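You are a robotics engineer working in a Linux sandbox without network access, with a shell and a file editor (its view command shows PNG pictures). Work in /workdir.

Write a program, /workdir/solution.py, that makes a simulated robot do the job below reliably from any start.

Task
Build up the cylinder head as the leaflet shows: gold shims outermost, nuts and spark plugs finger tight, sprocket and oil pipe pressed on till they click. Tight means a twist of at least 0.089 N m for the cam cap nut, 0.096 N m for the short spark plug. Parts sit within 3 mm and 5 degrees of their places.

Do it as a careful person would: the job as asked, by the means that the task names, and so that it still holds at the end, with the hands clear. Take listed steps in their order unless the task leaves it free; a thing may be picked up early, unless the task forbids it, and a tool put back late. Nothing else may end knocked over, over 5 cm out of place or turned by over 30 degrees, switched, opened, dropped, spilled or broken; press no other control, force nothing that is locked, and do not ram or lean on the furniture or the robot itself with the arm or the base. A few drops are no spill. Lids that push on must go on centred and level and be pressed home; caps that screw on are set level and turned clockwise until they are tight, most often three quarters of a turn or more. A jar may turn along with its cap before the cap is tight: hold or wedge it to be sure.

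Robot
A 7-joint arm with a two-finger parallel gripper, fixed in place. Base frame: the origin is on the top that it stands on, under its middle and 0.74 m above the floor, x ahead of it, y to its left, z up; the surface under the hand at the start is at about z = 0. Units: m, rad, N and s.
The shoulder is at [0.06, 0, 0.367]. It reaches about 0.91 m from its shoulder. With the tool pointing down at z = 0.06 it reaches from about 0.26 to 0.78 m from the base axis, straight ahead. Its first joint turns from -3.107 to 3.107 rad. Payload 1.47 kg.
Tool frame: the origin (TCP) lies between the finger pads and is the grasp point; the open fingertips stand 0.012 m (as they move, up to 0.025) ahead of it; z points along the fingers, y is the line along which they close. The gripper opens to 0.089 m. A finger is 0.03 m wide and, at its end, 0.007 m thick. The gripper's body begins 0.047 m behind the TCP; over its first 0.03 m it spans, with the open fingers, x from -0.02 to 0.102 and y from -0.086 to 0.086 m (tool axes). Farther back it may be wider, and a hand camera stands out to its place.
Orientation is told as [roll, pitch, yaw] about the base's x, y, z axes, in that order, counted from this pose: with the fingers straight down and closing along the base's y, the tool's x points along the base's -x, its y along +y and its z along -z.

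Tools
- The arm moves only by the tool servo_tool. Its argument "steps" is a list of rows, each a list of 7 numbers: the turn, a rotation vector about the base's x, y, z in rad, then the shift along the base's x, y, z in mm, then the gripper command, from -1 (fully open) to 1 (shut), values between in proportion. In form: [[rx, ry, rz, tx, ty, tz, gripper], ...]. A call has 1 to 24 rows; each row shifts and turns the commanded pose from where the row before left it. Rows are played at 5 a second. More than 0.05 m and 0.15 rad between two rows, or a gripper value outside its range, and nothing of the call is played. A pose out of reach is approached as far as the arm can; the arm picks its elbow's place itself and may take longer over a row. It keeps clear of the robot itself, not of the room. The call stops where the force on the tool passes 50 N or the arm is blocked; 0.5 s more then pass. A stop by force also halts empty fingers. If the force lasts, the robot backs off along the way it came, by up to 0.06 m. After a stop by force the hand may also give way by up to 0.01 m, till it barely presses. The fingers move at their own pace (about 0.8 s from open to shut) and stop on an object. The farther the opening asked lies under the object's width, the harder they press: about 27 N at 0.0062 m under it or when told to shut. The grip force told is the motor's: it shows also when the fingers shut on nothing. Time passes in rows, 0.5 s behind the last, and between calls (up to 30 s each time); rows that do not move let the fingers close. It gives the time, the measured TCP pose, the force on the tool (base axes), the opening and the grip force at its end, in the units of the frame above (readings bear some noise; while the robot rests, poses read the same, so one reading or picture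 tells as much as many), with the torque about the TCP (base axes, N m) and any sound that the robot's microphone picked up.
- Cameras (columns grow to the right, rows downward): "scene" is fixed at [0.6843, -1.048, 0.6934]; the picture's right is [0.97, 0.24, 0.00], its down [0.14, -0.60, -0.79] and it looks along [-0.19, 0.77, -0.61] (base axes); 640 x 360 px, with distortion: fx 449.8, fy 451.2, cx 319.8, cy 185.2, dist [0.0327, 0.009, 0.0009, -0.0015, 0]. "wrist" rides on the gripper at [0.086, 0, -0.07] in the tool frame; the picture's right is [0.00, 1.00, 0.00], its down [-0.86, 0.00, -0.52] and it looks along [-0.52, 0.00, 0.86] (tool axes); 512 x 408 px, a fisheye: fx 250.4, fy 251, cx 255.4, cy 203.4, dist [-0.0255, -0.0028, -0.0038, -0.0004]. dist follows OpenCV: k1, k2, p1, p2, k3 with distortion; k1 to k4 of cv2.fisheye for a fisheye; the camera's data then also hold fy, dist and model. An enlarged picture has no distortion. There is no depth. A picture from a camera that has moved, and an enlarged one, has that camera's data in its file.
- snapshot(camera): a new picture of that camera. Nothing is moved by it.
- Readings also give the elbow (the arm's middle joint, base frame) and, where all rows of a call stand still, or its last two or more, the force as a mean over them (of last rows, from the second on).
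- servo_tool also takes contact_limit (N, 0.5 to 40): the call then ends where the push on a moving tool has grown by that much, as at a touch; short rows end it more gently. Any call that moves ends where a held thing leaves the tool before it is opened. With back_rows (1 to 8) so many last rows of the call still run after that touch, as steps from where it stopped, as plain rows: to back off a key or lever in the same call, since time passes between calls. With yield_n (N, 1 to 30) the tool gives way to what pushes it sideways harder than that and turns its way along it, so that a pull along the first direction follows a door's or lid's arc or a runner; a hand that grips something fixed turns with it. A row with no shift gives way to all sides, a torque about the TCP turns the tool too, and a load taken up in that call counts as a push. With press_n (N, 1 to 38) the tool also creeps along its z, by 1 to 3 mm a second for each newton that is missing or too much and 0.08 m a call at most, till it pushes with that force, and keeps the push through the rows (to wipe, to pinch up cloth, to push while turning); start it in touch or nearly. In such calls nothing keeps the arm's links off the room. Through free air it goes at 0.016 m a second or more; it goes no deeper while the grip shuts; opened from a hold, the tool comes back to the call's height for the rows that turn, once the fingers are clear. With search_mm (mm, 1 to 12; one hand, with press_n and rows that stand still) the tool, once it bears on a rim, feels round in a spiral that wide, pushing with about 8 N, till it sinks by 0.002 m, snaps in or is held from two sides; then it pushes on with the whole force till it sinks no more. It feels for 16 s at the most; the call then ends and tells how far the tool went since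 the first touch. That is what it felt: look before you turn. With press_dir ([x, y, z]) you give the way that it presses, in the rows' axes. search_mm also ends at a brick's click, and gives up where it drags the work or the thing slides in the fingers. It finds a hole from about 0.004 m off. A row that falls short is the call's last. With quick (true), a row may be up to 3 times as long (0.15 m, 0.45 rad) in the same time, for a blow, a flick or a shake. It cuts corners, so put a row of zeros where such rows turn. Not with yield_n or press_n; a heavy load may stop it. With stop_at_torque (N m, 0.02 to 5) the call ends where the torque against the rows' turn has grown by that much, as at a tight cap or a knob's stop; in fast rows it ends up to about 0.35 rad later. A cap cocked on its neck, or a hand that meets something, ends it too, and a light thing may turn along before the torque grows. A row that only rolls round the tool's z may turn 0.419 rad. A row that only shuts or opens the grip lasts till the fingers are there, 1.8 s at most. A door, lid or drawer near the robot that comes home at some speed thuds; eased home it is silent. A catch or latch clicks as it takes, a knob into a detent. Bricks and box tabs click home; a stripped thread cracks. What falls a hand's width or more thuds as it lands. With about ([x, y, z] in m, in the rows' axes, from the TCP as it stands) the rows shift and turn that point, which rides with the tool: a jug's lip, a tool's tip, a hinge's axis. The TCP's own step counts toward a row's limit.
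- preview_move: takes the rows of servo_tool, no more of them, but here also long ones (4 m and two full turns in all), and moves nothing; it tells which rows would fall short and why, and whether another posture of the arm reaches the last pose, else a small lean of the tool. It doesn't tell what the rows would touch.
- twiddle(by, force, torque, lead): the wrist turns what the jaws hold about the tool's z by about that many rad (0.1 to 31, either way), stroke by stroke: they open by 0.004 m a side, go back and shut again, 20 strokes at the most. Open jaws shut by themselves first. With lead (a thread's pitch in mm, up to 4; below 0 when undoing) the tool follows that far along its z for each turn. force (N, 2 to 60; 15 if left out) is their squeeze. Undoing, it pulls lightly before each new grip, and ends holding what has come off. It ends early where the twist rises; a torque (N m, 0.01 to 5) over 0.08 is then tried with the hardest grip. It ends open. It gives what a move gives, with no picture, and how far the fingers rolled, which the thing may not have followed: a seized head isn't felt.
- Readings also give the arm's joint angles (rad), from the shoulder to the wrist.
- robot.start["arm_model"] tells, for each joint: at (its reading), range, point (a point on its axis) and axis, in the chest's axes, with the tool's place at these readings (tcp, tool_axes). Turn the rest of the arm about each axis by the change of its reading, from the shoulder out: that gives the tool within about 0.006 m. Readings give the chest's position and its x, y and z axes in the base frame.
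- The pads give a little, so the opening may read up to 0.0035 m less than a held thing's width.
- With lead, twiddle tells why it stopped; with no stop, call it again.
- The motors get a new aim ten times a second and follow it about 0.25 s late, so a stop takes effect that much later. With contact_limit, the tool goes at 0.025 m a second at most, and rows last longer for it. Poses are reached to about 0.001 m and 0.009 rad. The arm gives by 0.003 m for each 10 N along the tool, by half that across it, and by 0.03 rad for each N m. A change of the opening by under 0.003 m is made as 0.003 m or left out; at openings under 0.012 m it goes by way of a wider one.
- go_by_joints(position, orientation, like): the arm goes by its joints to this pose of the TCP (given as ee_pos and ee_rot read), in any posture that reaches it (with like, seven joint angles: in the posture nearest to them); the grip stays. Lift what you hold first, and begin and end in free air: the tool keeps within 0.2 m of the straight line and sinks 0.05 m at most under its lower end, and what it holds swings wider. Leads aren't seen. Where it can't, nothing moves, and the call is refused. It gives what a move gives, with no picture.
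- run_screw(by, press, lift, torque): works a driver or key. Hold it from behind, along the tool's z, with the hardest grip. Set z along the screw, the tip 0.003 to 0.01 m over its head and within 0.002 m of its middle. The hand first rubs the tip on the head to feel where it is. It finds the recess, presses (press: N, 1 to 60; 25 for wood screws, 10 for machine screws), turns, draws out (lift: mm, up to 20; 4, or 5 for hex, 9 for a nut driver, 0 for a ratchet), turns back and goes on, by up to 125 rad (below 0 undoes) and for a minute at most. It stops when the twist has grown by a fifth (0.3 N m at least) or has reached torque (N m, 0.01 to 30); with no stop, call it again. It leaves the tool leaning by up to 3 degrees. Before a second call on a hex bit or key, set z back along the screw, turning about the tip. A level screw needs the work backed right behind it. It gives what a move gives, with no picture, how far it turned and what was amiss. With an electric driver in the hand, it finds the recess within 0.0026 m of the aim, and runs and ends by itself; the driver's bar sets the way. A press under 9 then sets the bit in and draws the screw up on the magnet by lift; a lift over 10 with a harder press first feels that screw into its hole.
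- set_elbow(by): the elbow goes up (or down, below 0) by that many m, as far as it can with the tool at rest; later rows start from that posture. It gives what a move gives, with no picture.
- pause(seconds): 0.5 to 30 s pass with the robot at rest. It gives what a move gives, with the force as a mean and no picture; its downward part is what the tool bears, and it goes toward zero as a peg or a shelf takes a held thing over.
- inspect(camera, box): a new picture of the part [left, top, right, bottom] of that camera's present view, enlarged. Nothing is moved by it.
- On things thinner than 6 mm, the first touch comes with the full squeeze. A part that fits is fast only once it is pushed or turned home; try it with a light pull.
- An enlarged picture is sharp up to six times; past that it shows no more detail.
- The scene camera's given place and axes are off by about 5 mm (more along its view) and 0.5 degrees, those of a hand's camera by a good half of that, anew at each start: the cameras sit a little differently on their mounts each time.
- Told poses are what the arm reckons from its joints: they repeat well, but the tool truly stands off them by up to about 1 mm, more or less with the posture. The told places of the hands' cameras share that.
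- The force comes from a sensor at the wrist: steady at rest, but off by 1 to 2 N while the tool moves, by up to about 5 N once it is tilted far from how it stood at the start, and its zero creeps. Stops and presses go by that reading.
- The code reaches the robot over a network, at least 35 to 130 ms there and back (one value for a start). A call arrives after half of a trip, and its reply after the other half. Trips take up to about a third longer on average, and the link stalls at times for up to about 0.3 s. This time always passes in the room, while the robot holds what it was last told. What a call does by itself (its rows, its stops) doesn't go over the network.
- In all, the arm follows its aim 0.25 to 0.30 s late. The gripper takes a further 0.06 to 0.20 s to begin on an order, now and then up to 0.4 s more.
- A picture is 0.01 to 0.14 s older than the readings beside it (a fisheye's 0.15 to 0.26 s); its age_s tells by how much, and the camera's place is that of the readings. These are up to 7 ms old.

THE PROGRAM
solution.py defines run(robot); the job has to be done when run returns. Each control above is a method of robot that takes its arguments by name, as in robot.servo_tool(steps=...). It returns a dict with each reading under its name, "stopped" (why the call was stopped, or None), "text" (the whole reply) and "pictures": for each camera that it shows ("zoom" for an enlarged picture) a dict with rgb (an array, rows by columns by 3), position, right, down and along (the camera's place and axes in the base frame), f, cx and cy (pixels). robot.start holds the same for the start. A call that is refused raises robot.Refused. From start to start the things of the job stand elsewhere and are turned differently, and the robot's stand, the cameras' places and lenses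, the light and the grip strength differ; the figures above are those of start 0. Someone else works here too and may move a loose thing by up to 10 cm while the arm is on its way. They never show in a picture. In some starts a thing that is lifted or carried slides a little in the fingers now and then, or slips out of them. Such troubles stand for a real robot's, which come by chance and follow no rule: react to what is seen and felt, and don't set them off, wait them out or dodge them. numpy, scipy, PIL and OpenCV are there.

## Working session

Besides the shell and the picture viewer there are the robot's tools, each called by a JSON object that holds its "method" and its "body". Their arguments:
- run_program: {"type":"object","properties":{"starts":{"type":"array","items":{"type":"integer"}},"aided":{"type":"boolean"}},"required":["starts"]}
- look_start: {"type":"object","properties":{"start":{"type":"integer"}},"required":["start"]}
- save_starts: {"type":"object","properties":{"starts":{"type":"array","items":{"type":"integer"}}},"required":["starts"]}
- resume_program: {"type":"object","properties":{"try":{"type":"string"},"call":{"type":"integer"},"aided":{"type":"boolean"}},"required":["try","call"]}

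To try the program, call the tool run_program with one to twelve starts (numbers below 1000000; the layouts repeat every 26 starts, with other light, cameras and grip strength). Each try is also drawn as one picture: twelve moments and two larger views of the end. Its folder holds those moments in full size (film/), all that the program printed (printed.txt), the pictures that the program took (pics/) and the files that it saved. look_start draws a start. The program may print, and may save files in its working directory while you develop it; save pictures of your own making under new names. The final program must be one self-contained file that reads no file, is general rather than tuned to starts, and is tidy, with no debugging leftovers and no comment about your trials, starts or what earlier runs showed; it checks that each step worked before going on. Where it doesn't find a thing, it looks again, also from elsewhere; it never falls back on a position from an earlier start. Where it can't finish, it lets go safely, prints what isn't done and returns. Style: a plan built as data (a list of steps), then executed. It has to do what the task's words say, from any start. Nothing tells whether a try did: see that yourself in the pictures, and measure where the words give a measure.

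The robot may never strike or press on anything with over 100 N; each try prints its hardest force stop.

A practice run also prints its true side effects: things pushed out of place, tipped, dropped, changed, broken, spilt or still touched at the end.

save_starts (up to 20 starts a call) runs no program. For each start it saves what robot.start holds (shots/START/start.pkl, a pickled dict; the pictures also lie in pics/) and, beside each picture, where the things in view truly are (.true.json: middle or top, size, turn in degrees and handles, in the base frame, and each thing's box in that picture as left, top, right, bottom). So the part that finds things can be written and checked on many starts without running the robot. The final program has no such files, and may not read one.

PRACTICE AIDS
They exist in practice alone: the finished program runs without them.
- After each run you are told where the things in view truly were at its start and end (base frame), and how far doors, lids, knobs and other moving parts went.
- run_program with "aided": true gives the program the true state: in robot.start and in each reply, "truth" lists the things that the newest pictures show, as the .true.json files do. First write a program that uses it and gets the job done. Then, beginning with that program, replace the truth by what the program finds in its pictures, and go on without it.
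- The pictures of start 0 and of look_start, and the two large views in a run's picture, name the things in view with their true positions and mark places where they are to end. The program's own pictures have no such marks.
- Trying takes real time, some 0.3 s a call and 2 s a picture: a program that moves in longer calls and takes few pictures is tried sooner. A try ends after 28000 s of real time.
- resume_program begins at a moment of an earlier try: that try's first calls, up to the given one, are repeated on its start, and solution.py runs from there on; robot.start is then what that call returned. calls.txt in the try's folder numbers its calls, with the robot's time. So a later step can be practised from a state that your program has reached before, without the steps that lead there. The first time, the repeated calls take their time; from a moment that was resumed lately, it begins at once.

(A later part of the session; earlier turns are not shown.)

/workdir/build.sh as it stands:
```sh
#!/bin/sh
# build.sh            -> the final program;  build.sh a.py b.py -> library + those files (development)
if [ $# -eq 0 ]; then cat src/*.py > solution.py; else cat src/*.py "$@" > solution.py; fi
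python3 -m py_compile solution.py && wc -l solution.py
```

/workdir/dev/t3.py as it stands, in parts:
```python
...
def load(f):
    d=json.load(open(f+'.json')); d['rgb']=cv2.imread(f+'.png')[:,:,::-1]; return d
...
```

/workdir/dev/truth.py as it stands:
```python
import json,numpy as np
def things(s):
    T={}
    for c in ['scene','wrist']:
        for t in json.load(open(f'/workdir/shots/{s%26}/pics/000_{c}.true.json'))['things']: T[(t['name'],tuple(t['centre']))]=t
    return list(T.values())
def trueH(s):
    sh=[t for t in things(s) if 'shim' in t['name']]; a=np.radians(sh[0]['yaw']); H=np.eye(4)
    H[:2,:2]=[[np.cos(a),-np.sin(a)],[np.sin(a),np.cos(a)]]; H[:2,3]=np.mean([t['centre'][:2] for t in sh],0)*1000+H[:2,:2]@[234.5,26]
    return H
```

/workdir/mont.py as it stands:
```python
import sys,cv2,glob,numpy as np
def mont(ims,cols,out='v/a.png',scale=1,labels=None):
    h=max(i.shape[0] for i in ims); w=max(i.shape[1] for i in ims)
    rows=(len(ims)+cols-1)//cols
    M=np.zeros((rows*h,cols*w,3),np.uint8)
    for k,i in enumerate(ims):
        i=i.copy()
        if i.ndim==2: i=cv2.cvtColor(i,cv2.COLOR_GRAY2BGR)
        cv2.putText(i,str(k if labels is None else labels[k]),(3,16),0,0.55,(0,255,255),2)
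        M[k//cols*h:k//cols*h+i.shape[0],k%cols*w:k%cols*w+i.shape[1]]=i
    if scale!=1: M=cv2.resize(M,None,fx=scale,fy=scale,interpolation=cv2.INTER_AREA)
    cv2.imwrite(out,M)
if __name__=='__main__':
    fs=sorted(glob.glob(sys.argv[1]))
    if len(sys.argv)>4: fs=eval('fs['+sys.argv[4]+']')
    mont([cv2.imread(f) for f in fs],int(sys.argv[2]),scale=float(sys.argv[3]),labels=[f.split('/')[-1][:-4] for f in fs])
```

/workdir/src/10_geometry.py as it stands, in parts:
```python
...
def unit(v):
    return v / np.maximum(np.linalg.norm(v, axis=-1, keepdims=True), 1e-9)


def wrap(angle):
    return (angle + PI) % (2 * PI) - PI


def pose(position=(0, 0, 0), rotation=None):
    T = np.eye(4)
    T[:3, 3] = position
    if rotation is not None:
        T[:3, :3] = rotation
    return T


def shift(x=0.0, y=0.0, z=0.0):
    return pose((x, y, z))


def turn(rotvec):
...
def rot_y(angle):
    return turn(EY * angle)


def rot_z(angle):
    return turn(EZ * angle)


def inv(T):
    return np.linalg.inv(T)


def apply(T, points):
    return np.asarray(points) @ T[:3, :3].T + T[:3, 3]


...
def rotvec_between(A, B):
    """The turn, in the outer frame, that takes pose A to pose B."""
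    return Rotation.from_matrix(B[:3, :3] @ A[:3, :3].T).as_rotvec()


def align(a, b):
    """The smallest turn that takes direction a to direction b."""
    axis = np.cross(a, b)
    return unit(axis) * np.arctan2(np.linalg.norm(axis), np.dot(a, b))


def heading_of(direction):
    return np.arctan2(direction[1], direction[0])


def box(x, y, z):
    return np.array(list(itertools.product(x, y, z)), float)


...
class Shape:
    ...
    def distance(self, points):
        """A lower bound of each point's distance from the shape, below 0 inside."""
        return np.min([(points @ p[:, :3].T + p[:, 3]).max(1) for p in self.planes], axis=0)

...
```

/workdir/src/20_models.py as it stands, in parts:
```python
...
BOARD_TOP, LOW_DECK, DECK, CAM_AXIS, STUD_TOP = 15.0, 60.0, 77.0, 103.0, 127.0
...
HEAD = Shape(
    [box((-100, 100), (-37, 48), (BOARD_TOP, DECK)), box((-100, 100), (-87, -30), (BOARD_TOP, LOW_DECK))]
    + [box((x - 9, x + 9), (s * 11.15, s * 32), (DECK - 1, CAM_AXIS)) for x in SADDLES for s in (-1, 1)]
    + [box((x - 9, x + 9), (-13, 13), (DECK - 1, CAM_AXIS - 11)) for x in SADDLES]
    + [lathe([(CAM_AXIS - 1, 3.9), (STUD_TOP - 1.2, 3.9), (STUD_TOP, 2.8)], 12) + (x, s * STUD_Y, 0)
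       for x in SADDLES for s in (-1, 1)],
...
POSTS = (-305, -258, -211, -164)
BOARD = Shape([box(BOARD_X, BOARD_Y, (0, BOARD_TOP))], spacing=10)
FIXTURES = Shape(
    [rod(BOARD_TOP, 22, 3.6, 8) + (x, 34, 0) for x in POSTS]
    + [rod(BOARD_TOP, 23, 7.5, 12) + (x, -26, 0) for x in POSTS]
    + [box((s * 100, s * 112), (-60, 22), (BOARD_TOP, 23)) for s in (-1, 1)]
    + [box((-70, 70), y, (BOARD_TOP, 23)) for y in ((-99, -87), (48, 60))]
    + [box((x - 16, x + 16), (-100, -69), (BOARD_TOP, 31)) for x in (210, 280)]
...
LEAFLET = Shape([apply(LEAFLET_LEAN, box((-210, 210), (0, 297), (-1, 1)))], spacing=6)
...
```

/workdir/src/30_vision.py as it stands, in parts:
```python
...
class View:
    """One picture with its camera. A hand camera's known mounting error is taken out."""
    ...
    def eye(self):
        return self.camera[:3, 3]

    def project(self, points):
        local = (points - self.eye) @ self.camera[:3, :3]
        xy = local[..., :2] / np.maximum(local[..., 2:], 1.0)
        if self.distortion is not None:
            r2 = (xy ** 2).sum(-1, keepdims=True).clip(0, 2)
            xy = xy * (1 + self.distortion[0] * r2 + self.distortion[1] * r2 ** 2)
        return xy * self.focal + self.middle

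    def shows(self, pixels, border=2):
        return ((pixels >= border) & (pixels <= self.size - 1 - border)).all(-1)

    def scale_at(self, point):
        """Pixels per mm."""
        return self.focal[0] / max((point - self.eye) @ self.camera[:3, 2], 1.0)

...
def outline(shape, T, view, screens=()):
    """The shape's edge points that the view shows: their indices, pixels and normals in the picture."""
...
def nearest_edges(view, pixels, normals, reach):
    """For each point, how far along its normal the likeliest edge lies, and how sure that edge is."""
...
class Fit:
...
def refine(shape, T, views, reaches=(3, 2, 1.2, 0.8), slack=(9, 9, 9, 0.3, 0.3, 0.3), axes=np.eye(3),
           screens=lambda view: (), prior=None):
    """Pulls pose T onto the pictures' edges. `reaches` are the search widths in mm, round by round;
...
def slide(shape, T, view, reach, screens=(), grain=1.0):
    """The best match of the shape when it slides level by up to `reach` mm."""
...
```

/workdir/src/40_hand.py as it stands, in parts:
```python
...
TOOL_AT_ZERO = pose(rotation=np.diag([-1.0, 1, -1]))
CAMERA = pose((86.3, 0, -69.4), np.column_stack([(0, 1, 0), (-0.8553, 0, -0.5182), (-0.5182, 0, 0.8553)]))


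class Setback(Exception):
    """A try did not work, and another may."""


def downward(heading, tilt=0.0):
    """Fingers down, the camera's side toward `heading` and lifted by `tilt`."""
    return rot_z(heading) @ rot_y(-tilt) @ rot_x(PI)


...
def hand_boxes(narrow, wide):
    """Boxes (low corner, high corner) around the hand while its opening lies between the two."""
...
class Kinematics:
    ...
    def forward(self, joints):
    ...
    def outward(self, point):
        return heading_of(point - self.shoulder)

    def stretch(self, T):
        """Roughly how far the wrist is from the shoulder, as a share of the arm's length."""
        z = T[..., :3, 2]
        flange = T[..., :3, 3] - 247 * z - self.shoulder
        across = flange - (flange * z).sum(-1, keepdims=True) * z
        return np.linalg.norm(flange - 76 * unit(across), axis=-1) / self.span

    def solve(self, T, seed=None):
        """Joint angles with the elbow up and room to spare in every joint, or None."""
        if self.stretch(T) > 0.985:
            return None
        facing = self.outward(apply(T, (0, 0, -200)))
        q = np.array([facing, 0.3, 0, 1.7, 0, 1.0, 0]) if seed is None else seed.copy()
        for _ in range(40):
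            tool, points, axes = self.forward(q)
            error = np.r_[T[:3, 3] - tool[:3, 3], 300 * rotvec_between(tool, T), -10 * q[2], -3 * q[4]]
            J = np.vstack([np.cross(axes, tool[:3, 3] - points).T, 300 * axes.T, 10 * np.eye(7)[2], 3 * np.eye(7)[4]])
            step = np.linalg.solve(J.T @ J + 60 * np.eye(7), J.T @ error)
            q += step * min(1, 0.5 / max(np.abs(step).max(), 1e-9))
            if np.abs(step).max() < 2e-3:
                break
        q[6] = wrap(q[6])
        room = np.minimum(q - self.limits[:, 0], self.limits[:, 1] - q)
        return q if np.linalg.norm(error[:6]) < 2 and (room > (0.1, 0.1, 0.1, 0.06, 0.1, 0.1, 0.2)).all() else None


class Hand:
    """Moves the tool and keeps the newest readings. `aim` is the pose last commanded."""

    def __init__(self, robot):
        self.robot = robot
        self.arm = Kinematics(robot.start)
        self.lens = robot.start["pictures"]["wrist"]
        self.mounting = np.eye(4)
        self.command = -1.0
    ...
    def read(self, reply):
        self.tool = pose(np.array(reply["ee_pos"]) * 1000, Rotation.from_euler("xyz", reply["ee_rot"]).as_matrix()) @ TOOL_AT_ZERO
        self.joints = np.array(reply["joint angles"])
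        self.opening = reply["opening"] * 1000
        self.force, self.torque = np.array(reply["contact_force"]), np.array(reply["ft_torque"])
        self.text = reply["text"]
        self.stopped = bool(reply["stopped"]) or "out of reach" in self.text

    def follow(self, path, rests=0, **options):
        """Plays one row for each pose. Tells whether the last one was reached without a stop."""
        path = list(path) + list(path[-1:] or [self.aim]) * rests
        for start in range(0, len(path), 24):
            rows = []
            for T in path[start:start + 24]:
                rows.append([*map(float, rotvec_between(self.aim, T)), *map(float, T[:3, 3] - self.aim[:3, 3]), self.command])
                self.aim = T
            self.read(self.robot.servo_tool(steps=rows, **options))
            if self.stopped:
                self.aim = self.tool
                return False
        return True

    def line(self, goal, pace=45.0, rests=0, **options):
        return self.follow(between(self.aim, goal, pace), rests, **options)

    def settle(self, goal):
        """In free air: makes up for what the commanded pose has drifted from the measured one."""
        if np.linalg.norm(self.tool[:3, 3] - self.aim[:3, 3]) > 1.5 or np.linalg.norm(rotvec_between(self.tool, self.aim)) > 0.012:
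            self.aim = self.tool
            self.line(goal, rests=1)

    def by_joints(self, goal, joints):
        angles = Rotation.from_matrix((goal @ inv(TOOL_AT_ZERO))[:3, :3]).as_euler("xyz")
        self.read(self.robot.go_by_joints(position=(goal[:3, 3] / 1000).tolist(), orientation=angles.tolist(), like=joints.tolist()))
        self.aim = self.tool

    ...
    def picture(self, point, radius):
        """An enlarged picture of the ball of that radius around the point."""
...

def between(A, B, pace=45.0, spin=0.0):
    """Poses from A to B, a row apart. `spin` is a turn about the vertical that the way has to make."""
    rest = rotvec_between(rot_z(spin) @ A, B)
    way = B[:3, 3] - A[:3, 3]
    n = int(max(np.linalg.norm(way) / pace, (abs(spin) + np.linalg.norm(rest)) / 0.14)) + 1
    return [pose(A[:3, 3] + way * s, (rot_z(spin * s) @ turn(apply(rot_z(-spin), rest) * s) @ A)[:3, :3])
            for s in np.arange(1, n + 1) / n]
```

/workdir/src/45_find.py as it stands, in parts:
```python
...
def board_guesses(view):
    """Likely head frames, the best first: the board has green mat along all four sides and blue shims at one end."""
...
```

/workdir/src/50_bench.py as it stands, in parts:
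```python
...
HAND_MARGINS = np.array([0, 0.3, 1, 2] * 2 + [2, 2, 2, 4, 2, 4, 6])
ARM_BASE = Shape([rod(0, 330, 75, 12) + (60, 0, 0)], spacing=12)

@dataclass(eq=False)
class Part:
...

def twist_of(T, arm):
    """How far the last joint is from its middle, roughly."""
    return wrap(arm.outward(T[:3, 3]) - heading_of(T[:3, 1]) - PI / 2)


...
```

```bash
cd /workdir && python3 - <<'E'
s=open('src/50_bench.py').read()
s=s[:s.index('def twist_of')]+'''def touches(boxes, points, margins):
    points = points[(np.abs(points - (boxes.max((0, 1)) + boxes.min((0, 1))) / 2) < np.ptp(boxes, axis=(0, 1)) / 2 + 20).all(1)]
    x, y, z = points.T.copy()
    for (lo, hi), m in zip(boxes, margins):
        if ((z < hi[2] + m) & (z > lo[2] - m) & (x < hi[0] + m) & (x > lo[0] - m) & (y < hi[1] + m) & (y > lo[1] - m)).any():
            return True
    return False


class Bench:
    """The kit as last seen, and the hand's ways through it."""

    def __init__(self, hand):
        self.hand, self.arm = hand, hand.arm
        self.head = np.eye(4)
        self.leaflet = None
        self.parts = []
        self.held, self.in_hand = None, None

    def move_head(self, head):
        for part in self.parts:
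            if part.fitted:
                part.pose = head @ inv(self.head) @ part.pose
        self.head = head

    def bodies(self, without=()):
        found = [(HEAD, self.head), (FIXTURES, self.head)] + [(LEAFLET, self.leaflet)] * (self.leaflet is not None)
        return found + [(part.kind.shape, part.pose) for part in self.parts if part is not self.held and part not in without]

    def obstacles(self, without=()):
        bodies = self.bodies(without) + [(ARM_BASE, np.eye(4))]
        return np.vstack([apply(T, shape.skin) for shape, T in bodies] + [apply(self.head, BOARD.points[BOARD.points[:, 2] > 14])])

    def height_over_ground(self, points):
        return np.minimum(BOARD.distance(apply(inv(self.head), points)), points[:, 2])

    def is_clear(self, tool, boxes, cloud, margin):
        """Whether the boxes that ride on the tool keep their distance from the cloud, the board and the table."""
        margins = np.append(HAND_MARGINS, 0)[:len(boxes)] + margin
        corners = np.where(box((0, 1), (0, 1), (0, 1))[None], boxes[:, 1:], boxes[:, :1]).reshape(-1, 3)
        if (self.height_over_ground(apply(tool, corners)) < np.repeat(margins, 8)).any():
            return False
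        return not touches(boxes, apply(inv(tool), cloud), margins)

    def posture(self, tool, cloud):
        """Joint angles for the pose with the forearm and wrist clear of the room, or None."""
        joints = self.arm.solve(tool)
        if joints is not None:
            points = self.arm.forward(joints)[1]
            links = np.vstack([np.linspace(points[3], points[4], 5)[2:], points[6]])
            high = cloud[(cloud[:, 2] > links[:, 2].min() - 70) & (np.hypot(cloud[:, 0] - 60, cloud[:, 1]) > 80)]
            if links[:, 2].min() > 80 and (np.linalg.norm(high[:, None] - links, axis=-1) > 70).all():
                return joints
        return None

    def hand_volume(self):
        boxes = hand_boxes(self.hand.opening, self.hand.opening)
        if self.held:
            corners = apply(self.in_hand, self.held.kind.shape.corners)
            boxes = np.vstack([boxes, [(corners.min(0), corners.max(0))]])
        return boxes

    def way(self, goal):
        """Up, across as low as is safe, and down to the goal: a pose for each row."""
        start, cloud, boxes = self.hand.aim, self.obstacles(), self.hand_volume()
        roll = self.arm.roll_between(start, goal)
        nearest = min(NEAREST_WRIST, *(np.linalg.norm(self.arm.wrist_offset(T)) for T in (start, goal)))
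        for floor in np.arange(min(start[2, 3], goal[2, 3]), 450, 20):
            up, over = (shift(z=max(0, floor - T[2, 3])) @ T for T in (start, goal))
            across = [self.arm.kept_out(T, nearest) for T in between(up, over, 45, roll, parts=2)]
            if all(self.is_clear(T, boxes, cloud, 8) for T in [up] + across[::-1]):
                rise = between(start, up) + [up] if floor > start[2, 3] else []
                return rise + across[1::2] + ([over] + between(over, goal) if floor > goal[2, 3] else [])
        raise Setback("no free way")

    def travel(self, goal):
        if not self.hand.follow(self.way(goal), rests=1):
            raise Setback("stopped on the way")
        self.hand.settle(goal)

    def viewpoint(self, point, distance, side=0.0, slant=0.0):
        """A tool pose whose camera sees the point. `side` turns the camera's side away from outward,
        `slant` turns its sight from straight down toward that side; both give way where the arm needs it."""
        cloud, boxes = self.obstacles(), self.hand_volume()
        choices = itertools.product((0, 0.5, -0.5, 1, -1), (0, 0.3, -0.3, 0.6, -0.6), (1, 1.3))
        for turned, leant, farther in sorted(choices, key=lambda c: abs(c[0]) + 1.2 * abs(c[1]) + 2 * c[2]):
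            T = downward(self.arm.outward(point) + side + turned, BEST_SIGHT + slant + leant)
            T = pose(point - apply(T @ pose(CAMERA[:3, 3]) @ rot_y(-BEST_SIGHT), (0, 0, distance * farther))) @ T
            if self.is_clear(T, boxes, cloud, 25) and self.posture(T, cloud) is not None:
                return T
        raise Setback("no place to look from")

    def look(self, point, radius, distance, side=0.0, slant=0.0):
        self.travel(self.viewpoint(point, distance, side, slant))
        return self.hand.picture(point, radius)
'''
open('src/50_bench.py','w').write(s)

s=open('src/40_hand.py').read()
s=s.replace('''class Setback''','''BEST_SIGHT = 0.25      # the angle to the tool's z at which the camera's view is freest of the fingers
NEAREST_WRIST = 205.0  # to the first joint's axis


class Setback''').replace('''0.8553)]))


BEST''','''0.8553)]))
BEST''')
s=s.replace('''    def stretch(self, T):''','''    def wrist_offset(self, T):
        return (apply(T, (0, 0, -200)) - self.shoulder)[:2]

    def kept_out(self, T, nearest):
        offset = self.wrist_offset(T)
        return shift(*(unit(offset) * max(0, nearest - np.linalg.norm(offset)))) @ T

    def roll_between(self, A, B):
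        """The turn about the tool's z from A to B, the way round that the last joint allows."""
        roll = shortest_roll(A, B)
        a, b = (self.nearest_joints(T)[0] for T in (A, B))
        wanted = b[6] - a[6] - wrap(b[0] - a[0])
        return wanted + wrap(roll - wanted)

    def stretch(self, T):''')
i,j=s.index('    def solve('),s.index('class Hand:')
s=s[:i]+'''    def nearest_joints(self, T):
        """Joint angles with the elbow up, and by how much they miss the pose."""
        q = np.array([heading_of(self.wrist_offset(T)), 0.3, 0, 1.7, 0, 1.0, 0])
        q[6] = shortest_roll(self.forward(q)[0], T)
        for _ in range(40):
            tool, points, axes = self.forward(q)
            error = np.r_[T[:3, 3] - tool[:3, 3], 300 * rotvec_between(tool, T), -10 * q[2], -3 * q[4]]
            J = np.vstack([np.cross(axes, tool[:3, 3] - points).T, 300 * axes.T, 10 * np.eye(7)[2], 3 * np.eye(7)[4]])
            step = np.linalg.solve(J.T @ J + 60 * np.eye(7), J.T @ error)
            q += step * min(1, 0.5 / max(np.abs(step).max(), 1e-9))
            if np.abs(step).max() < 3e-3:
                break
        q[6] = wrap(q[6])
        return q, np.linalg.norm(error[:6])

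    def solve(self, T):
        """Joint angles with room to spare in every joint, or None."""
        if self.stretch(T) > 0.985 or np.linalg.norm(self.wrist_offset(T)) < NEAREST_WRIST:
            return None
        q, miss = self.nearest_joints(T)
        room = np.minimum(q - self.limits[:, 0], self.limits[:, 1] - q)
        return q if miss < 2 and (room > (0.1, 0.1, 0.1, 0.06, 0.1, 0.1, 0.3)).all() else None


'''+s[j:]
s=s[:s.index('def between(')]+'''def shortest_roll(A, B):
    swung = turn(align(A[:3, 2], B[:3, 2])) @ A
    return heading_of(swung[:3, :3].T @ B[:3, 0])


def between(A, B, pace=45.0, roll=None, parts=1):
    """Poses from A to B, `parts` to a row: the tool's z swings straight over while the tool rolls about it."""
    swing, way = align(A[:3, 2], B[:3, 2]), B[:3, 3] - A[:3, 3]
    roll = shortest_roll(A, B) if roll is None else roll
    n = parts * (int(max(np.linalg.norm(way) / pace, np.hypot(roll, np.linalg.norm(swing)) / 0.145)) + 1)
    return [pose(A[:3, 3] + way * s, (turn(swing * s) @ A @ rot_z(roll * s))[:3, :3]) for s in np.arange(1, n + 1) / n]
'''
s=s.replace('''        path = list(path) + list(path[-1:] or [self.aim]) * rests
''','''        path = [T for A, B in zip([self.aim] + path, path) for T in between(A, B, 49.5)]
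        path += (path[-1:] or [self.aim]) * rests
''')
s=s.replace("np.hypot(roll, np.linalg.norm(swing)) / 0.145)) + 1)","np.hypot(roll, np.linalg.norm(swing)) / stride)) + 1)").replace("roll=None, parts=1):","roll=None, parts=1, stride=0.14):").replace("between(A, B, 49.5)]","between(A, B, 49.5, stride=0.149)]")
open('src/40_hand.py','w').write(s)

s=open('src/20_models.py').read()
s=s.replace("(0, BOARD_TOP))], spacing=10)","(0, BOARD_TOP))], spacing=3)")
open('src/20_models.py','w').write(s)
E
cat >> src/45_find.py <<'E'


def find_head(view, guess):
    """The head frame near the guess, from one picture."""
    fits = [slide(HEAD, guess @ rot_z(a), view, 45, grain=1.5) for a in np.radians(np.arange(-6, 6.1, 1.5))]
    best = max(fits, key=lambda fit: fit.match)
    return refine(HEAD, best.pose, [view], (4, 3, 2, 1.2), slack=(9, 9, 2, 0.005, 0.005, 0.1))


def calibrate(views, head):
    """The camera's mounting error and the head frame that together fit all the views best."""
    def poses(x):
        return pose(x[:3]) @ turn(x[3:6]), head @ pose(x[6:9]) @ rot_z(x[9])

    def errors(x):
        mounting, T = poses(x)
        found = [x / (2, 2, 2, 0.005, 0.005, 0.005, 20, 20, 0.5, 0.1)]
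        for view, points, target, normals, weight in pairs:
            view.camera = view.told @ mounting
            found.append(((view.project(apply(T, points)) - target) * normals).sum(1) * weight)
        return np.concatenate(found)

    head = shift(*head[:2, 3]) @ rot_z(heading_of(head[:, 0]))
    pairs = []
    for view in views:
        fit = find_head(view, head) if view.shows(view.project(apply(head, HEAD.centre)), 60) else Fit(head)
        if fit.match > 0.5:
            index, pixels, normals = outline(HEAD, fit.pose, view)
            offset, sure = nearest_edges(view, pixels, normals, 2.5)
            weight = np.sqrt(sure / sure.sum()) * 10 / view.scale_at(head[:3, 3])
            pairs.append((view, HEAD.points[index], pixels + offset[:, None] * normals, normals, weight))
    mounting, head = poses(least_squares(errors, np.zeros(10), x_scale=[1] * 3 + [0.01] * 3 + [1] * 3 + [0.01]).x)
    for view in views:
        view.camera = view.told @ mounting
    return mounting, shift(z=-head[2, 3]) @ head
E
cat > dev/devlog.py <<'E'

# ---- development logging (not part of the final program)
import pickle as _pickle, time as _time, json as _json
np.set_printoptions(precision=1,suppress=True,linewidth=200)
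_LOG=open('log.txt','w'); _T0=_time.time()
def log(*a): print(*a,file=_LOG,flush=True)
_SKIP=('t','ee_pos','ee_rot','contact_force','ft_torque','opening','joint angles','elbow','chest position','chest axes',"joints allow a turn about the tool's z of",'gripper_force','mean force','stops so far')
def _said(text): return [l.replace("the force on the tool changed by as much as was asked; the commanded pose now lies on the row's line, as far along as the tool got","TOUCH")[:170] for l in text.split('\n') if l.split(':')[0] not in _SKIP and l.strip()]
E
cat > dev/e3.py <<'E'

def run(robot):
    hand=Hand(robot); b=Bench(hand); out=dict(start={k:v for k,v in robot.start.items()},pics=[])
    ins=robot.inspect
    def st(tag):
        q=hand.arm.nearest_joints(hand.tool)[0]
        log(tag,'wall',round(_time.time()-_T0),'uvz',apply(inv(b.head),hand.tool[:3,3]),'err',hand.tool[:3,3]-hand.aim[:3,3],'q',hand.joints,'dq',hand.joints-q,_said(hand.text))
    def keep(view,tag):
        out['pics'].append(dict(tag=tag,rgb=view.rgb,position=view.told[:3,3]/1000,right=view.told[:3,0],down=view.told[:3,1],along=view.told[:3,2],f=view.focal[0],cx=view.middle[0],cy=view.middle[1])); st(tag); return view
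    b.head=board_guesses(View(robot.start['pictures']['scene']))[0]
    G=b.viewpoint(apply(b.head,(0,-20,77)),300)
    hand.by_joints(G,hand.arm.solve(G))
    views=[keep(hand.picture(apply(b.head,(0,-20,77)),160),'first')]
    fit=find_head(views[0],b.head); log('head',fit.match,fit.pose[:3,3]); b.head=shift(*fit.pose[:2,3])@rot_z(heading_of(fit.pose[:,0]))
    for side,slant in ((1.7,-.3),(-1.7,.1)):
        views.append(keep(b.look(apply(b.head,(0,-20,77)),125,240,side,slant),'cal'))
    hand.mounting,b.head=calibrate(views,b.head); log('mount',hand.mounting[:3,3],1000*rotvec_between(np.eye(4),hand.mounting),b.head[:3,3].round(2))
    out.update(head=b.head,mounting=hand.mounting)
    for u,v in [(0,-90),(160,-90),(320,-90),(320,140),(160,140),(0,140),(-160,140),(-320,140),(-320,-90),(-160,-90)]:
        try: keep(b.look(apply(b.head,(u,v,15)),160,345),'survey')
        except Setback as e: st('FAIL %s'%e)
        if v>0 and abs(u)<200:
            keep(hand.picture(apply(b.head,(u,270,15)),260),'leaf')
    out['scene2']=robot.snapshot(camera='scene')['pictures']['scene']
    for p in out['pics']: p['rgb']=cv2.imencode('.png',p['rgb'])[1]
    _pickle.dump(out,open('survey.pkl','wb'))
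E
./build.sh dev/devlog.py dev/e3.py; sed -i 's/^@dataclass(eq=False)/@dataclass(eq=False)/' src/50_bench.py
cat > dev/t10.py <<'E'
from lib import *
from truth import *
import time
class R: pass
for s in (1,6,7,15,17,23):
    r=R(); r.start=pickle.load(open(f'/workdir/shots/{s}/start.pkl','rb')); hand=Hand(r); b=Bench(hand); b.head=trueH(s); t=time.time(); n=[]
    hand.aim=b.viewpoint(apply(b.head,(0,-20,77)),300)
    goals=[b.viewpoint(apply(b.head,(0,-20,77)),240,a,c) for a,c in ((1.7,-.3),(-1.7,.1))]+[b.viewpoint(apply(b.head,(u,v,15)),345) for u,v in [(0,-90),(160,-90),(320,-90),(320,140),(160,140),(0,140),(-160,140),(-320,140),(-320,-90),(-160,-90)]]
    for G in goals: n.append((len(b.way(G)),int(G[2,3]),int(np.degrees(np.arccos(-G[2,2]))))); hand.aim=G
    print(s,n,len(b.obstacles()),round(time.time()-t,2))
E
cd dev && python3 t10.py
```

```text
833 solution.py
1 [(13, 241, 2), (25, 221, 20), (13, 271, 14), (4, 271, 14), (4, 271, 14), (4, 279, 2), (5, 279, 2), (4, 271, 14), (4, 271, 14), (4, 271, 14), (5, 271, 14), (4, 271, 14)] 12391 0.27
6 [(13, 241, 2), (25, 221, 20), (12, 271, 14), (4, 271, 14), (4, 271, 14), (5, 271, 14), (4, 271, 14), (4, 271, 14), (4, 279, 2), (6, 264, 20), (5, 271, 14), (4, 271, 14)] 12391 0.21
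7 [(13, 241, 2), (25, 221, 20), (13, 271, 14), (4, 271, 14), (4, 271, 14), (4, 279, 2), (5, 279, 2), (4, 271, 14), (4, 271, 14), (4, 271, 14), (5, 271, 14), (4, 271, 14)] 12391 0.21
15 [(13, 241, 2), (25, 221, 20), (12, 271, 14), (4, 271, 14), (3, 240, 31), (5, 271, 14), (4, 271, 14), (4, 271, 14), (4, 271, 14), (4, 279, 2), (4, 271, 14), (4, 271, 14)] 12391 0.2
17 [(13, 241, 2), (25, 221, 20), (13, 271, 14), (4, 271, 14), (4, 271, 14), (5, 264, 20), (5, 279, 2), (3, 271, 14), (4, 271, 14), (4, 271, 14), (5, 271, 14), (4, 271, 14)] 12391 0.21
23 [(13, 241, 2), (25, 221, 20), (12, 271, 14), (4, 271, 14), (3, 240, 31), (5, 271, 14), (4, 271, 14), (4, 271, 14), (4, 271, 14), (5, 279, 2), (4, 271, 14), (4, 271, 14)] 12391 0.19
```

```bash
cd /workdir && python3 - <<'E'
s=open('dev/e3.py').read()
s=s.replace("""    G=b.viewpoint(apply(b.head,(0,-20,77)),300)
""","""    hand.line(shift(z=max(0,345-hand.aim[2,3]))@hand.aim)
    G=b.viewpoint(apply(b.head,(0,-20,77)),400)
""")
open('dev/e3.py','w').write(s)
E
./build.sh dev/devlog.py dev/e3.py
```

```text
834 solution.py
```

{"method": "run_program", "body": {"starts": [0,3,6,8,15,24]}}

```text
start 0: the program ran to its end; ended at 39 s after 34 calls; force stops 0; side effects: none; picture: runs/013_start0/film.png
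truly, at the start (base frame, m): bucket tappet middle [0.363, -0.364, 0.027], turned 53.0 degrees; gold valve shim middle [0.485, -0.575, 0.025], turned 90.0 degrees; bucket tappet middle [0.399, -0.431, 0.027], turned -159.0 degrees; blue valve shim middle [0.485, -0.528, 0.025], turned 90.0 degrees; bucket tappet middle [0.6, -0.578, 0.012], turned -180.0 degrees; blue valve shim middle [0.485, -0.434, 0.025], turned 90.0 degrees; bucket tappet middle [0.599, -0.196, 0.012], turned -115.0 degrees; gold valve shim middle [0.485, -0.481, 0.025], turned 90.0 degrees; twin camshaft middle [0.327, -0.251, 0.075], turned -109.0 degrees; cam bearing cap middle [0.32, -0.576, 0.025], turned 58.0 degrees; cam bearing cap middle [0.444, -0.474, 0.025], turned -1.0 degrees; thrust spacer middle [0.455, -0.045, 0.035], turned -180.0 degrees; cam cap nut middle [0.403, -0.584, 0.022], turned 7.0 degrees; cam cap nut middle [0.448, -0.53, 0.022], turned 177.0 degrees; cam cap nut middle [0.36, -0.309, 0.022], turned -101.0 degrees; cam cap nut middle [0.523, -0.399, 0.022], turned -141.0 degrees
truly, at the end (base frame, m): bucket tappet middle [0.363, -0.364, 0.027], turned 53.0 degrees; gold valve shim middle [0.485, -0.575, 0.025], turned 90.0 degrees; bucket tappet middle [0.399, -0.431, 0.027], turned -159.0 degrees; blue valve shim middle [0.485, -0.528, 0.025], turned 90.0 degrees; bucket tappet middle [0.6, -0.578, 0.012], turned -180.0 degrees; blue valve shim middle [0.485, -0.434, 0.025], turned 90.0 degrees; bucket tappet middle [0.599, -0.196, 0.012], turned -115.0 degrees; gold valve shim middle [0.485, -0.481, 0.025], turned 90.0 degrees; twin camshaft middle [0.327, -0.251, 0.075], turned -109.0 degrees; cam bearing cap middle [0.32, -0.576, 0.025], turned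 58.0 degrees; cam bearing cap middle [0.444, -0.474, 0.025], turned -1.0 degrees; thrust spacer middle [0.455, -0.045, 0.035], turned -180.0 degrees; cam cap nut middle [0.403, -0.584, 0.022], turned 7.0 degrees; cam cap nut middle [0.448, -0.53, 0.022], turned 177.0 degrees; cam cap nut middle [0.36, -0.309, 0.022], turned -101.0 degrees; cam cap nut middle [0.523, -0.399, 0.022], turned -141.0 degrees

start 3: the program ran to its end; ended at 38 s after 33 calls; force stops 0; side effects: none; picture: runs/013_start3/film.png
truly, at the start (base frame, m): bucket tappet middle [0.357, -0.443, 0.027], turned 150.0 degrees; gold valve shim middle [0.485, -0.575, 0.025], turned 90.0 degrees; bucket tappet middle [0.347, -0.636, 0.013], turned 180.0 degrees; blue valve shim middle [0.485, -0.528, 0.025], turned 90.0 degrees; bucket tappet middle [0.605, -0.289, 0.012], turned -154.0 degrees; blue valve shim middle [0.485, -0.434, 0.025], turned 90.0 degrees; bucket tappet middle [0.364, -0.325, 0.027], turned 75.0 degrees; gold valve shim middle [0.485, -0.481, 0.025], turned 90.0 degrees; twin camshaft middle [0.327, -0.251, 0.075], turned -77.0 degrees; cam bearing cap middle [0.605, -0.533, 0.017], turned 38.0 degrees; cam bearing cap middle [0.6, -0.397, 0.02], turned -111.0 degrees; thrust spacer middle [0.455, -0.045, 0.035], turned -180.0 degrees; cam cap nut middle [0.388, -0.602, 0.022], turned 44.0 degrees; cam cap nut middle [0.404, -0.546, 0.022], turned 57.0 degrees; cam cap nut middle [0.572, -0.224, 0.022], turned 95.0 degrees; cam cap nut middle [0.291, -0.12, 0.022], turned -38.0 degrees
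truly, at the end (base frame, m): bucket tappet middle [0.357, -0.443, 0.027], turned 150.0 degrees; gold valve shim middle [0.485, -0.575, 0.025], turned 90.0 degrees; bucket tappet middle [0.347, -0.636, 0.013], turned 180.0 degrees; blue valve shim middle [0.485, -0.528, 0.025], turned 90.0 degrees; bucket tappet middle [0.605, -0.289, 0.012], turned -154.0 degrees; blue valve shim middle [0.485, -0.434, 0.025], turned 90.0 degrees; bucket tappet middle [0.364, -0.325, 0.027], turned 75.0 degrees; gold valve shim middle [0.485, -0.481, 0.025], turned 90.0 degrees; twin camshaft middle [0.327, -0.251, 0.075], turned -77.0 degrees; cam bearing cap middle [0.605, -0.533, 0.017], turned 38.0 degrees; cam bearing cap middle [0.6, -0.397, 0.02], turned -111.0 degrees; thrust spacer middle [0.455, -0.045, 0.035], turned -180.0 degrees; cam cap nut middle [0.388, -0.602, 0.022], turned 44.0 degrees; cam cap nut middle [0.404, -0.546, 0.022], turned 57.0 degrees; cam cap nut middle [0.572, -0.224, 0.022], turned 95.0 degrees; cam sprocket middle [0.455, 0.02, 0.048], turned 0.0 degrees

start 6: the program ran to its end; ended at 41 s after 35 calls; force stops 0; side effects: none; picture: runs/013_start6/film.png
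truly, at the start (base frame, m): bucket tappet middle [0.498, -0.037, 0.013], turned -156.0 degrees; gold valve shim middle [0.385, 0.025, 0.025], turned 90.0 degrees; bucket tappet middle [0.342, 0.117, 0.027], turned -100.0 degrees; blue valve shim middle [0.385, 0.072, 0.025], turned 90.0 degrees; bucket tappet middle [0.502, 0.099, 0.012], turned 74.0 degrees; blue valve shim middle [0.385, 0.166, 0.025], turned 90.0 degrees; bucket tappet middle [0.231, 0.163, 0.027], turned -119.0 degrees; gold valve shim middle [0.385, 0.119, 0.025], turned 90.0 degrees; twin camshaft middle [0.227, 0.349, 0.075], turned -69.0 degrees; cam bearing cap middle [0.224, -0.056, 0.01], turned -95.0 degrees; cam bearing cap middle [0.144, 0.346, 0.01], turned 173.0 degrees; thrust spacer middle [0.355, 0.555, 0.035], turned -180.0 degrees; cam cap nut middle [0.272, 0.069, 0.022], turned 5.0 degrees; cam cap nut middle [0.325, 0.072, 0.022], turned 90.0 degrees; cam cap nut middle [0.495, 0.371, 0.007], turned 88.0 degrees; cam cap nut middle [0.175, 0.043, 0.007], turned -89.0 degrees
truly, at the end (base frame, m): bucket tappet middle [0.498, -0.037, 0.013], turned -156.0 degrees; gold valve shim middle [0.385, 0.025, 0.025], turned 90.0 degrees; bucket tappet middle [0.342, 0.117, 0.027], turned -100.0 degrees; blue valve shim middle [0.385, 0.072, 0.025], turned 90.0 degrees; bucket tappet middle [0.502, 0.099, 0.012], turned 74.0 degrees; blue valve shim middle [0.385, 0.166, 0.025], turned 90.0 degrees; bucket tappet middle [0.231, 0.163, 0.027], turned -119.0 degrees; gold valve shim middle [0.385, 0.119, 0.025], turned 90.0 degrees; twin camshaft middle [0.227, 0.349, 0.075], turned -69.0 degrees; cam bearing cap middle [0.224, -0.056, 0.01], turned -95.0 degrees; cam bearing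 cap middle [0.144, 0.346, 0.01], turned 173.0 degrees; thrust spacer middle [0.355, 0.555, 0.035], turned -180.0 degrees; cam cap nut middle [0.272, 0.069, 0.022], turned 5.0 degrees; cam cap nut middle [0.325, 0.072, 0.022], turned 90.0 degrees; cam cap nut middle [0.495, 0.371, 0.007], turned 88.0 degrees; cam cap nut middle [0.175, 0.043, 0.007], turned -89.0 degrees

start 8: the program ran to its end; ended at 40 s after 34 calls; force stops 0; side effects: none; picture: runs/013_start8/film.png
truly, at the start (base frame, m): bucket tappet middle [0.648, -0.184, 0.027], turned -144.0 degrees; gold valve shim middle [0.75, -0.064, 0.025], turned 135.0 degrees; bucket tappet middle [0.71, 0.165, 0.013], turned -133.0 degrees; blue valve shim middle [0.716, -0.03, 0.025], turned 135.0 degrees; bucket tappet middle [0.809, 0.066, 0.013], turned 131.0 degrees; blue valve shim middle [0.65, 0.036, 0.025], turned 135.0 degrees; bucket tappet middle [0.626, 0.242, 0.014], turned 137.0 degrees; gold valve shim middle [0.683, 0.003, 0.025], turned 135.0 degrees; twin camshaft middle [0.409, 0.053, 0.075], turned -28.0 degrees; cam bearing cap middle [0.53, -0.096, 0.025], turned -34.0 degrees; cam bearing cap middle [0.51, -0.019, 0.025], turned -44.0 degrees; thrust spacer middle [0.354, 0.29, 0.035], turned -135.0 degrees; cam cap nut middle [0.697, -0.146, 0.022], turned 63.0 degrees; cam cap nut middle [0.769, -0.127, 0.007], turned 39.0 degrees; cam cap nut middle [0.614, -0.109, 0.022], turned -36.0 degrees; cam cap nut middle [0.38, 0.116, 0.022], turned 4.0 degrees
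truly, at the end (base frame, m): bucket tappet middle [0.648, -0.184, 0.027], turned -144.0 degrees; gold valve shim middle [0.75, -0.064, 0.025], turned 135.0 degrees; bucket tappet middle [0.71, 0.165, 0.013], turned -133.0 degrees; blue valve shim middle [0.716, -0.03, 0.025], turned 135.0 degrees; bucket tappet middle [0.809, 0.066, 0.013], turned 131.0 degrees; blue valve shim middle [0.65, 0.036, 0.025], turned 135.0 degrees; bucket tappet middle [0.626, 0.242, 0.014], turned 137.0 degrees; gold valve shim middle [0.683, 0.003, 0.025], turned 135.0 degrees; twin camshaft middle [0.409, 0.053, 0.075], turned -28.0 degrees; cam bearing cap middle [0.53, -0.096, 0.025], turned -34.0 degrees; cam bearing cap middle [0.51, -0.019, 0.025], turned -44.0 degrees; thrust spacer middle [0.354, 0.29, 0.035], turned -135.0 degrees; cam cap nut middle [0.697, -0.146, 0.022], turned 63.0 degrees; cam cap nut middle [0.769, -0.127, 0.007], turned 39.0 degrees; cam cap nut middle [0.614, -0.109, 0.022], turned -36.0 degrees; cam cap nut middle [0.38, 0.116, 0.022], turned 4.0 degrees

start 15: the program ran to its end; ended at 36 s after 32 calls; force stops 0; side effects: none; picture: runs/013_start15/film.png
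truly, at the start (base frame, m): bucket tappet middle [0.568, 0.154, 0.013], turned 88.0 degrees; gold valve shim middle [0.435, 0.125, 0.025], turned 90.0 degrees; bucket tappet middle [0.566, 0.347, 0.014], turned 89.0 degrees; blue valve shim middle [0.435, 0.172, 0.025], turned 90.0 degrees; bucket tappet middle [0.499, 0.127, 0.027], turned -146.0 degrees; blue valve shim middle [0.435, 0.266, 0.025], turned 90.0 degrees; bucket tappet middle [0.304, 0.323, 0.027], turned 77.0 degrees; gold valve shim middle [0.435, 0.219, 0.025], turned 90.0 degrees; twin camshaft middle [0.277, 0.449, 0.075], turned -42.0 degrees; cam bearing cap middle [0.531, 0.255, 0.025], turned -176.0 degrees; cam bearing cap middle [0.479, 0.257, 0.025], turned 177.0 degrees; thrust spacer middle [0.405, 0.655, 0.035], turned -180.0 degrees; cam cap nut middle [0.313, 0.075, 0.007], turned -104.0 degrees; cam cap nut middle [0.379, 0.068, 0.007], turned -31.0 degrees; cam cap nut middle [0.425, 0.094, 0.022], turned -96.0 degrees; cam cap nut middle [0.493, 0.191, 0.022], turned 166.0 degrees
truly, at the end (base frame, m): bucket tappet middle [0.568, 0.154, 0.013], turned 88.0 degrees; gold valve shim middle [0.435, 0.125, 0.025], turned 90.0 degrees; bucket tappet middle [0.566, 0.347, 0.014], turned 89.0 degrees; blue valve shim middle [0.435, 0.172, 0.025], turned 90.0 degrees; bucket tappet middle [0.499, 0.127, 0.027], turned -146.0 degrees; blue valve shim middle [0.435, 0.266, 0.025], turned 90.0 degrees; bucket tappet middle [0.304, 0.323, 0.027], turned 77.0 degrees; gold valve shim middle [0.435, 0.219, 0.025], turned 90.0 degrees; twin camshaft middle [0.277, 0.449, 0.075], turned -42.0 degrees; cam bearing cap middle [0.531, 0.255, 0.025], turned -176.0 degrees; cam bearing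 cap middle [0.479, 0.257, 0.025], turned 177.0 degrees; thrust spacer middle [0.405, 0.655, 0.035], turned -180.0 degrees; cam cap nut middle [0.313, 0.075, 0.007], turned -104.0 degrees; cam cap nut middle [0.379, 0.068, 0.007], turned -31.0 degrees; cam cap nut middle [0.425, 0.094, 0.022], turned -96.0 degrees; cam cap nut middle [0.493, 0.191, 0.022], turned 166.0 degrees

start 24: the program ran to its end; ended at 39 s after 33 calls; force stops 0; side effects: none; picture: runs/013_start24/film.png
truly, at the start (base frame, m): bucket tappet middle [0.313, -0.361, 0.013], turned -91.0 degrees; gold valve shim middle [0.535, -0.525, 0.025], turned 90.0 degrees; bucket tappet middle [0.664, -0.371, 0.013], turned 180.0 degrees; blue valve shim middle [0.535, -0.478, 0.025], turned 90.0 degrees; bucket tappet middle [0.573, -0.466, 0.027], turned 1.0 degrees; blue valve shim middle [0.535, -0.384, 0.025], turned 90.0 degrees; bucket tappet middle [0.319, -0.453, 0.012], turned 166.0 degrees; gold valve shim middle [0.535, -0.431, 0.025], turned 90.0 degrees; twin camshaft middle [0.377, -0.201, 0.075], turned -79.0 degrees; cam bearing cap middle [0.413, -0.183, 0.025], turned 169.0 degrees; cam bearing cap middle [0.642, -0.503, 0.02], turned -144.0 degrees; thrust spacer middle [0.505, 0.005, 0.035], turned -180.0 degrees; cam cap nut middle [0.443, -0.531, 0.022], turned -11.0 degrees; cam cap nut middle [0.485, -0.539, 0.022], turned 75.0 degrees; cam cap nut middle [0.342, -0.201, 0.022], turned -147.0 degrees; cam cap nut middle [0.628, -0.186, 0.022], turned 13.0 degrees
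truly, at the end (base frame, m): bucket tappet middle [0.313, -0.361, 0.013], turned -91.0 degrees; gold valve shim middle [0.535, -0.525, 0.025], turned 90.0 degrees; bucket tappet middle [0.664, -0.371, 0.013], turned 180.0 degrees; blue valve shim middle [0.535, -0.478, 0.025], turned 90.0 degrees; bucket tappet middle [0.573, -0.466, 0.027], turned 1.0 degrees; blue valve shim middle [0.535, -0.384, 0.025], turned 90.0 degrees; bucket tappet middle [0.319, -0.453, 0.012], turned 166.0 degrees; gold valve shim middle [0.535, -0.431, 0.025], turned 90.0 degrees; twin camshaft middle [0.377, -0.201, 0.075], turned -79.0 degrees; cam bearing cap middle [0.413, -0.183, 0.025], turned 169.0 degrees; cam bearing cap middle [0.642, -0.503, 0.02], turned -144.0 degrees; thrust spacer middle [0.505, 0.005, 0.035], turned -180.0 degrees; cam cap nut middle [0.443, -0.531, 0.022], turned -11.0 degrees; cam cap nut middle [0.485, -0.539, 0.022], turned 75.0 degrees; cam cap nut middle [0.628, -0.186, 0.022], turned 13.0 degrees; cam sprocket middle [0.505, 0.07, 0.048], turned 0.0 degrees
```

```bash
cd /workdir; ls -l --time-style=full-iso runs/01[3-9]*/{solution.py,log.txt} | awk '{print $7,$9}'; cut -c1-220 runs/*_start6/log.txt; grep -h 'mount\|head\|FAIL' runs/01[3-9]*/log.txt
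```

```text
00:14:58.759619023 runs/013_start0/log.txt
00:14:13.620152536 runs/013_start0/solution.py
00:15:38.363620248 runs/013_start15/log.txt
00:14:59.460878534 runs/013_start15/solution.py
00:15:03.163619160 runs/013_start24/log.txt
00:14:17.880974441 runs/013_start24/solution.py
00:15:03.175619160 runs/013_start3/log.txt
00:14:18.033544503 runs/013_start3/solution.py
00:15:05.955619246 runs/013_start6/log.txt
00:14:19.021865349 runs/013_start6/solution.py
00:15:34.387620125 runs/013_start8/log.txt
00:14:54.631181564 runs/013_start8/solution.py
first wall 9 uvz [-46.6  26.9 388.5] err [0. 0. 0.] q [ 0.8 -0.5  0.   2.4  0.   1.  -0. ] dq [-0.  0.  0. -0.  0.  0. -0.] []
head 0.8581124780421049 [352.7 329.9  -4.3]
cal wall 11 uvz [-11.2 -35.  241.6] err [-0.1 -0.1  0.3] q [ 0.9  0.1 -0.1  2.2 -0.1  0.8 -1.7] dq [ 0.1  0.  -0.1  0.   0.  -0.  -0. ] []
cal wall 16 uvz [ 63.5  32.  221. ] err [-1.   0.3 -0. ] q [ 1.3  0.3 -0.2  2.  -0.3  1.   2.2] dq [ 0.2  0.  -0.2  0.   0.1 -0.  -0. ] []
mount [ 1.5  0.4 -4.3] [5.7 4.8 2. ] [358.  329.7   0. ]
survey wall 21 uvz [-43.6 -39.9 271.8] err [ 0.6 -0.7  0.4] q [ 1.2 -0.2 -0.5  2.5 -0.2  0.6  0.1] dq [ 0.5 -0.  -0.5 -0.  -0.2  0.   0.1] []
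survey wall 23 uvz [108.1 -48.6 270.9] err [-0.1  0.1 -0.5] q [ 1.3  0.2 -0.4  2.1  0.1  0.7 -0.1] dq [ 0.4  0.  -0.4 -0.   0.1  0.  -0.1] []
survey wall 25 uvz [263.1 -56.7 271.1] err [ 0.8  0.1 -0.3] q [ 1.2  0.6 -0.3  1.4  0.2  0.9 -0.1] dq [ 0.2  0.  -0.3 -0.   0.2  0.  -0.1] []
survey wall 28 uvz [255.4 155.5 271.6] err [ 0.3 -0.   0.2] q [ 1.5  0.3 -0.2  1.9  0.1  0.7 -0.1] dq [ 0.1  0.  -0.2 -0.   0.1  0.  -0.1] []
survey wall 30 uvz [ 96.  160.6 270.9] err [-0.1 -0.7 -0.5] q [ 1.5 -0.2 -0.2  2.5 -0.1  0.6  0.1] dq [ 0.2 -0.  -0.2 -0.  -0.1  0.   0. ] []
leaf wall 31 uvz [ 96.  160.6 270.9] err [-0.1 -0.7 -0.5] q [ 1.5 -0.2 -0.2  2.5 -0.1  0.6  0.1] dq [ 0.2 -0.  -0.2 -0.  -0.1  0.   0. ] []
survey wall 34 uvz [-60.5 168.4 271.2] err [ 0.4 -0.7 -0.2] q [ 1.3 -0.8 -0.2  2.9 -0.2  0.8  0.2] dq [ 0.2 -0.  -0.2 -0.  -0.2  0.   0.2] []
leaf wall 34 uvz [-60.5 168.4 271.2] err [ 0.4 -0.7 -0.2] q [ 1.3 -0.8 -0.2  2.9 -0.2  0.8  0.2] dq [ 0.2 -0.  -0.2 -0.  -0.2  0.   0.2] []
survey wall 37 uvz [-151.5  130.6  280.1] err [ 1.  -0.5  0.5] q [ 1.1 -0.8 -0.3  2.8 -0.2  1.2  0.2] dq [ 0.3 -0.  -0.3 -0.  -0.2  0.   0.2] []
leaf wall 39 uvz [-151.5  130.6  280.1] err [ 1.  -0.5  0.5] q [ 1.1 -0.8 -0.3  2.8 -0.2  1.2  0.2] dq [ 0.3 -0.  -0.3 -0.  -0.2  0.   0.2] []
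survey wall 40 uvz [-316.1   49.7  264.2] err [ 0.5 -1.3  0.1] q [ 0.8 -0.5 -0.7  2.6 -0.3  1.3  0.3] dq [ 0.7 -0.1 -0.7 -0.  -0.3  0.   0.3] []
survey wall 43 uvz [-320.7  -23.2  271. ] err [-0.4  0.9 -0.4] q [ 0.6 -0.8 -0.6  2.8 -0.6  0.8  0.5] dq [ 0.6 -0.1 -0.6 -0.  -0.6  0.1  0.4] []
survey wall 45 uvz [-187.8  -29.3  271.9] err [ 0.2 -1.3  0.5] q [ 1.  -0.6 -0.6  2.7 -0.5  0.7  0.3] dq [ 0.5 -0.1 -0.6 -0.  -0.5  0.1  0.3] []
head 0.8037455590701563 [ 463.4 -268.4    5. ]
mount [ 0.8 -2.7  2.1] [-11.7   8.6   0. ] [ 458.5 -270.6    0. ]
head 0.8419599727444224 [411.4 430.    4.5]
mount [0.9 0.1 5. ] [-1.5 -7.9 -3.9] [407.8 430.3   0. ]
head 0.8362192509516111 [ 511.1 -222.7    1.4]
mount [-0.6  1.8  2.1] [-3.1 -0.9 -0.1] [ 508.2 -220.1    0. ]
head 0.8424732022999969 [ 453.4 -266.4   -1.7]
mount [ 1.4 -2.  -2.7] [ 4.7 -4.4  0.6] [ 457.8 -268.7    0. ]
head 0.8581124780421049 [352.7 329.9  -4.3]
mount [ 1.5  0.4 -4.3] [5.7 4.8 2. ] [358.  329.7   0. ]
head 0.8427086564826163 [518.9 134.    1. ]
mount [1.2 3.8 1.6] [-1.  -1.8 -1.1] [514.6 132.5   0. ]
```

```bash
cd /workdir
python3 mont.py 'runs/013_start6/pics/*zoom.png' 4 0.75
```

```text
(no output)
```

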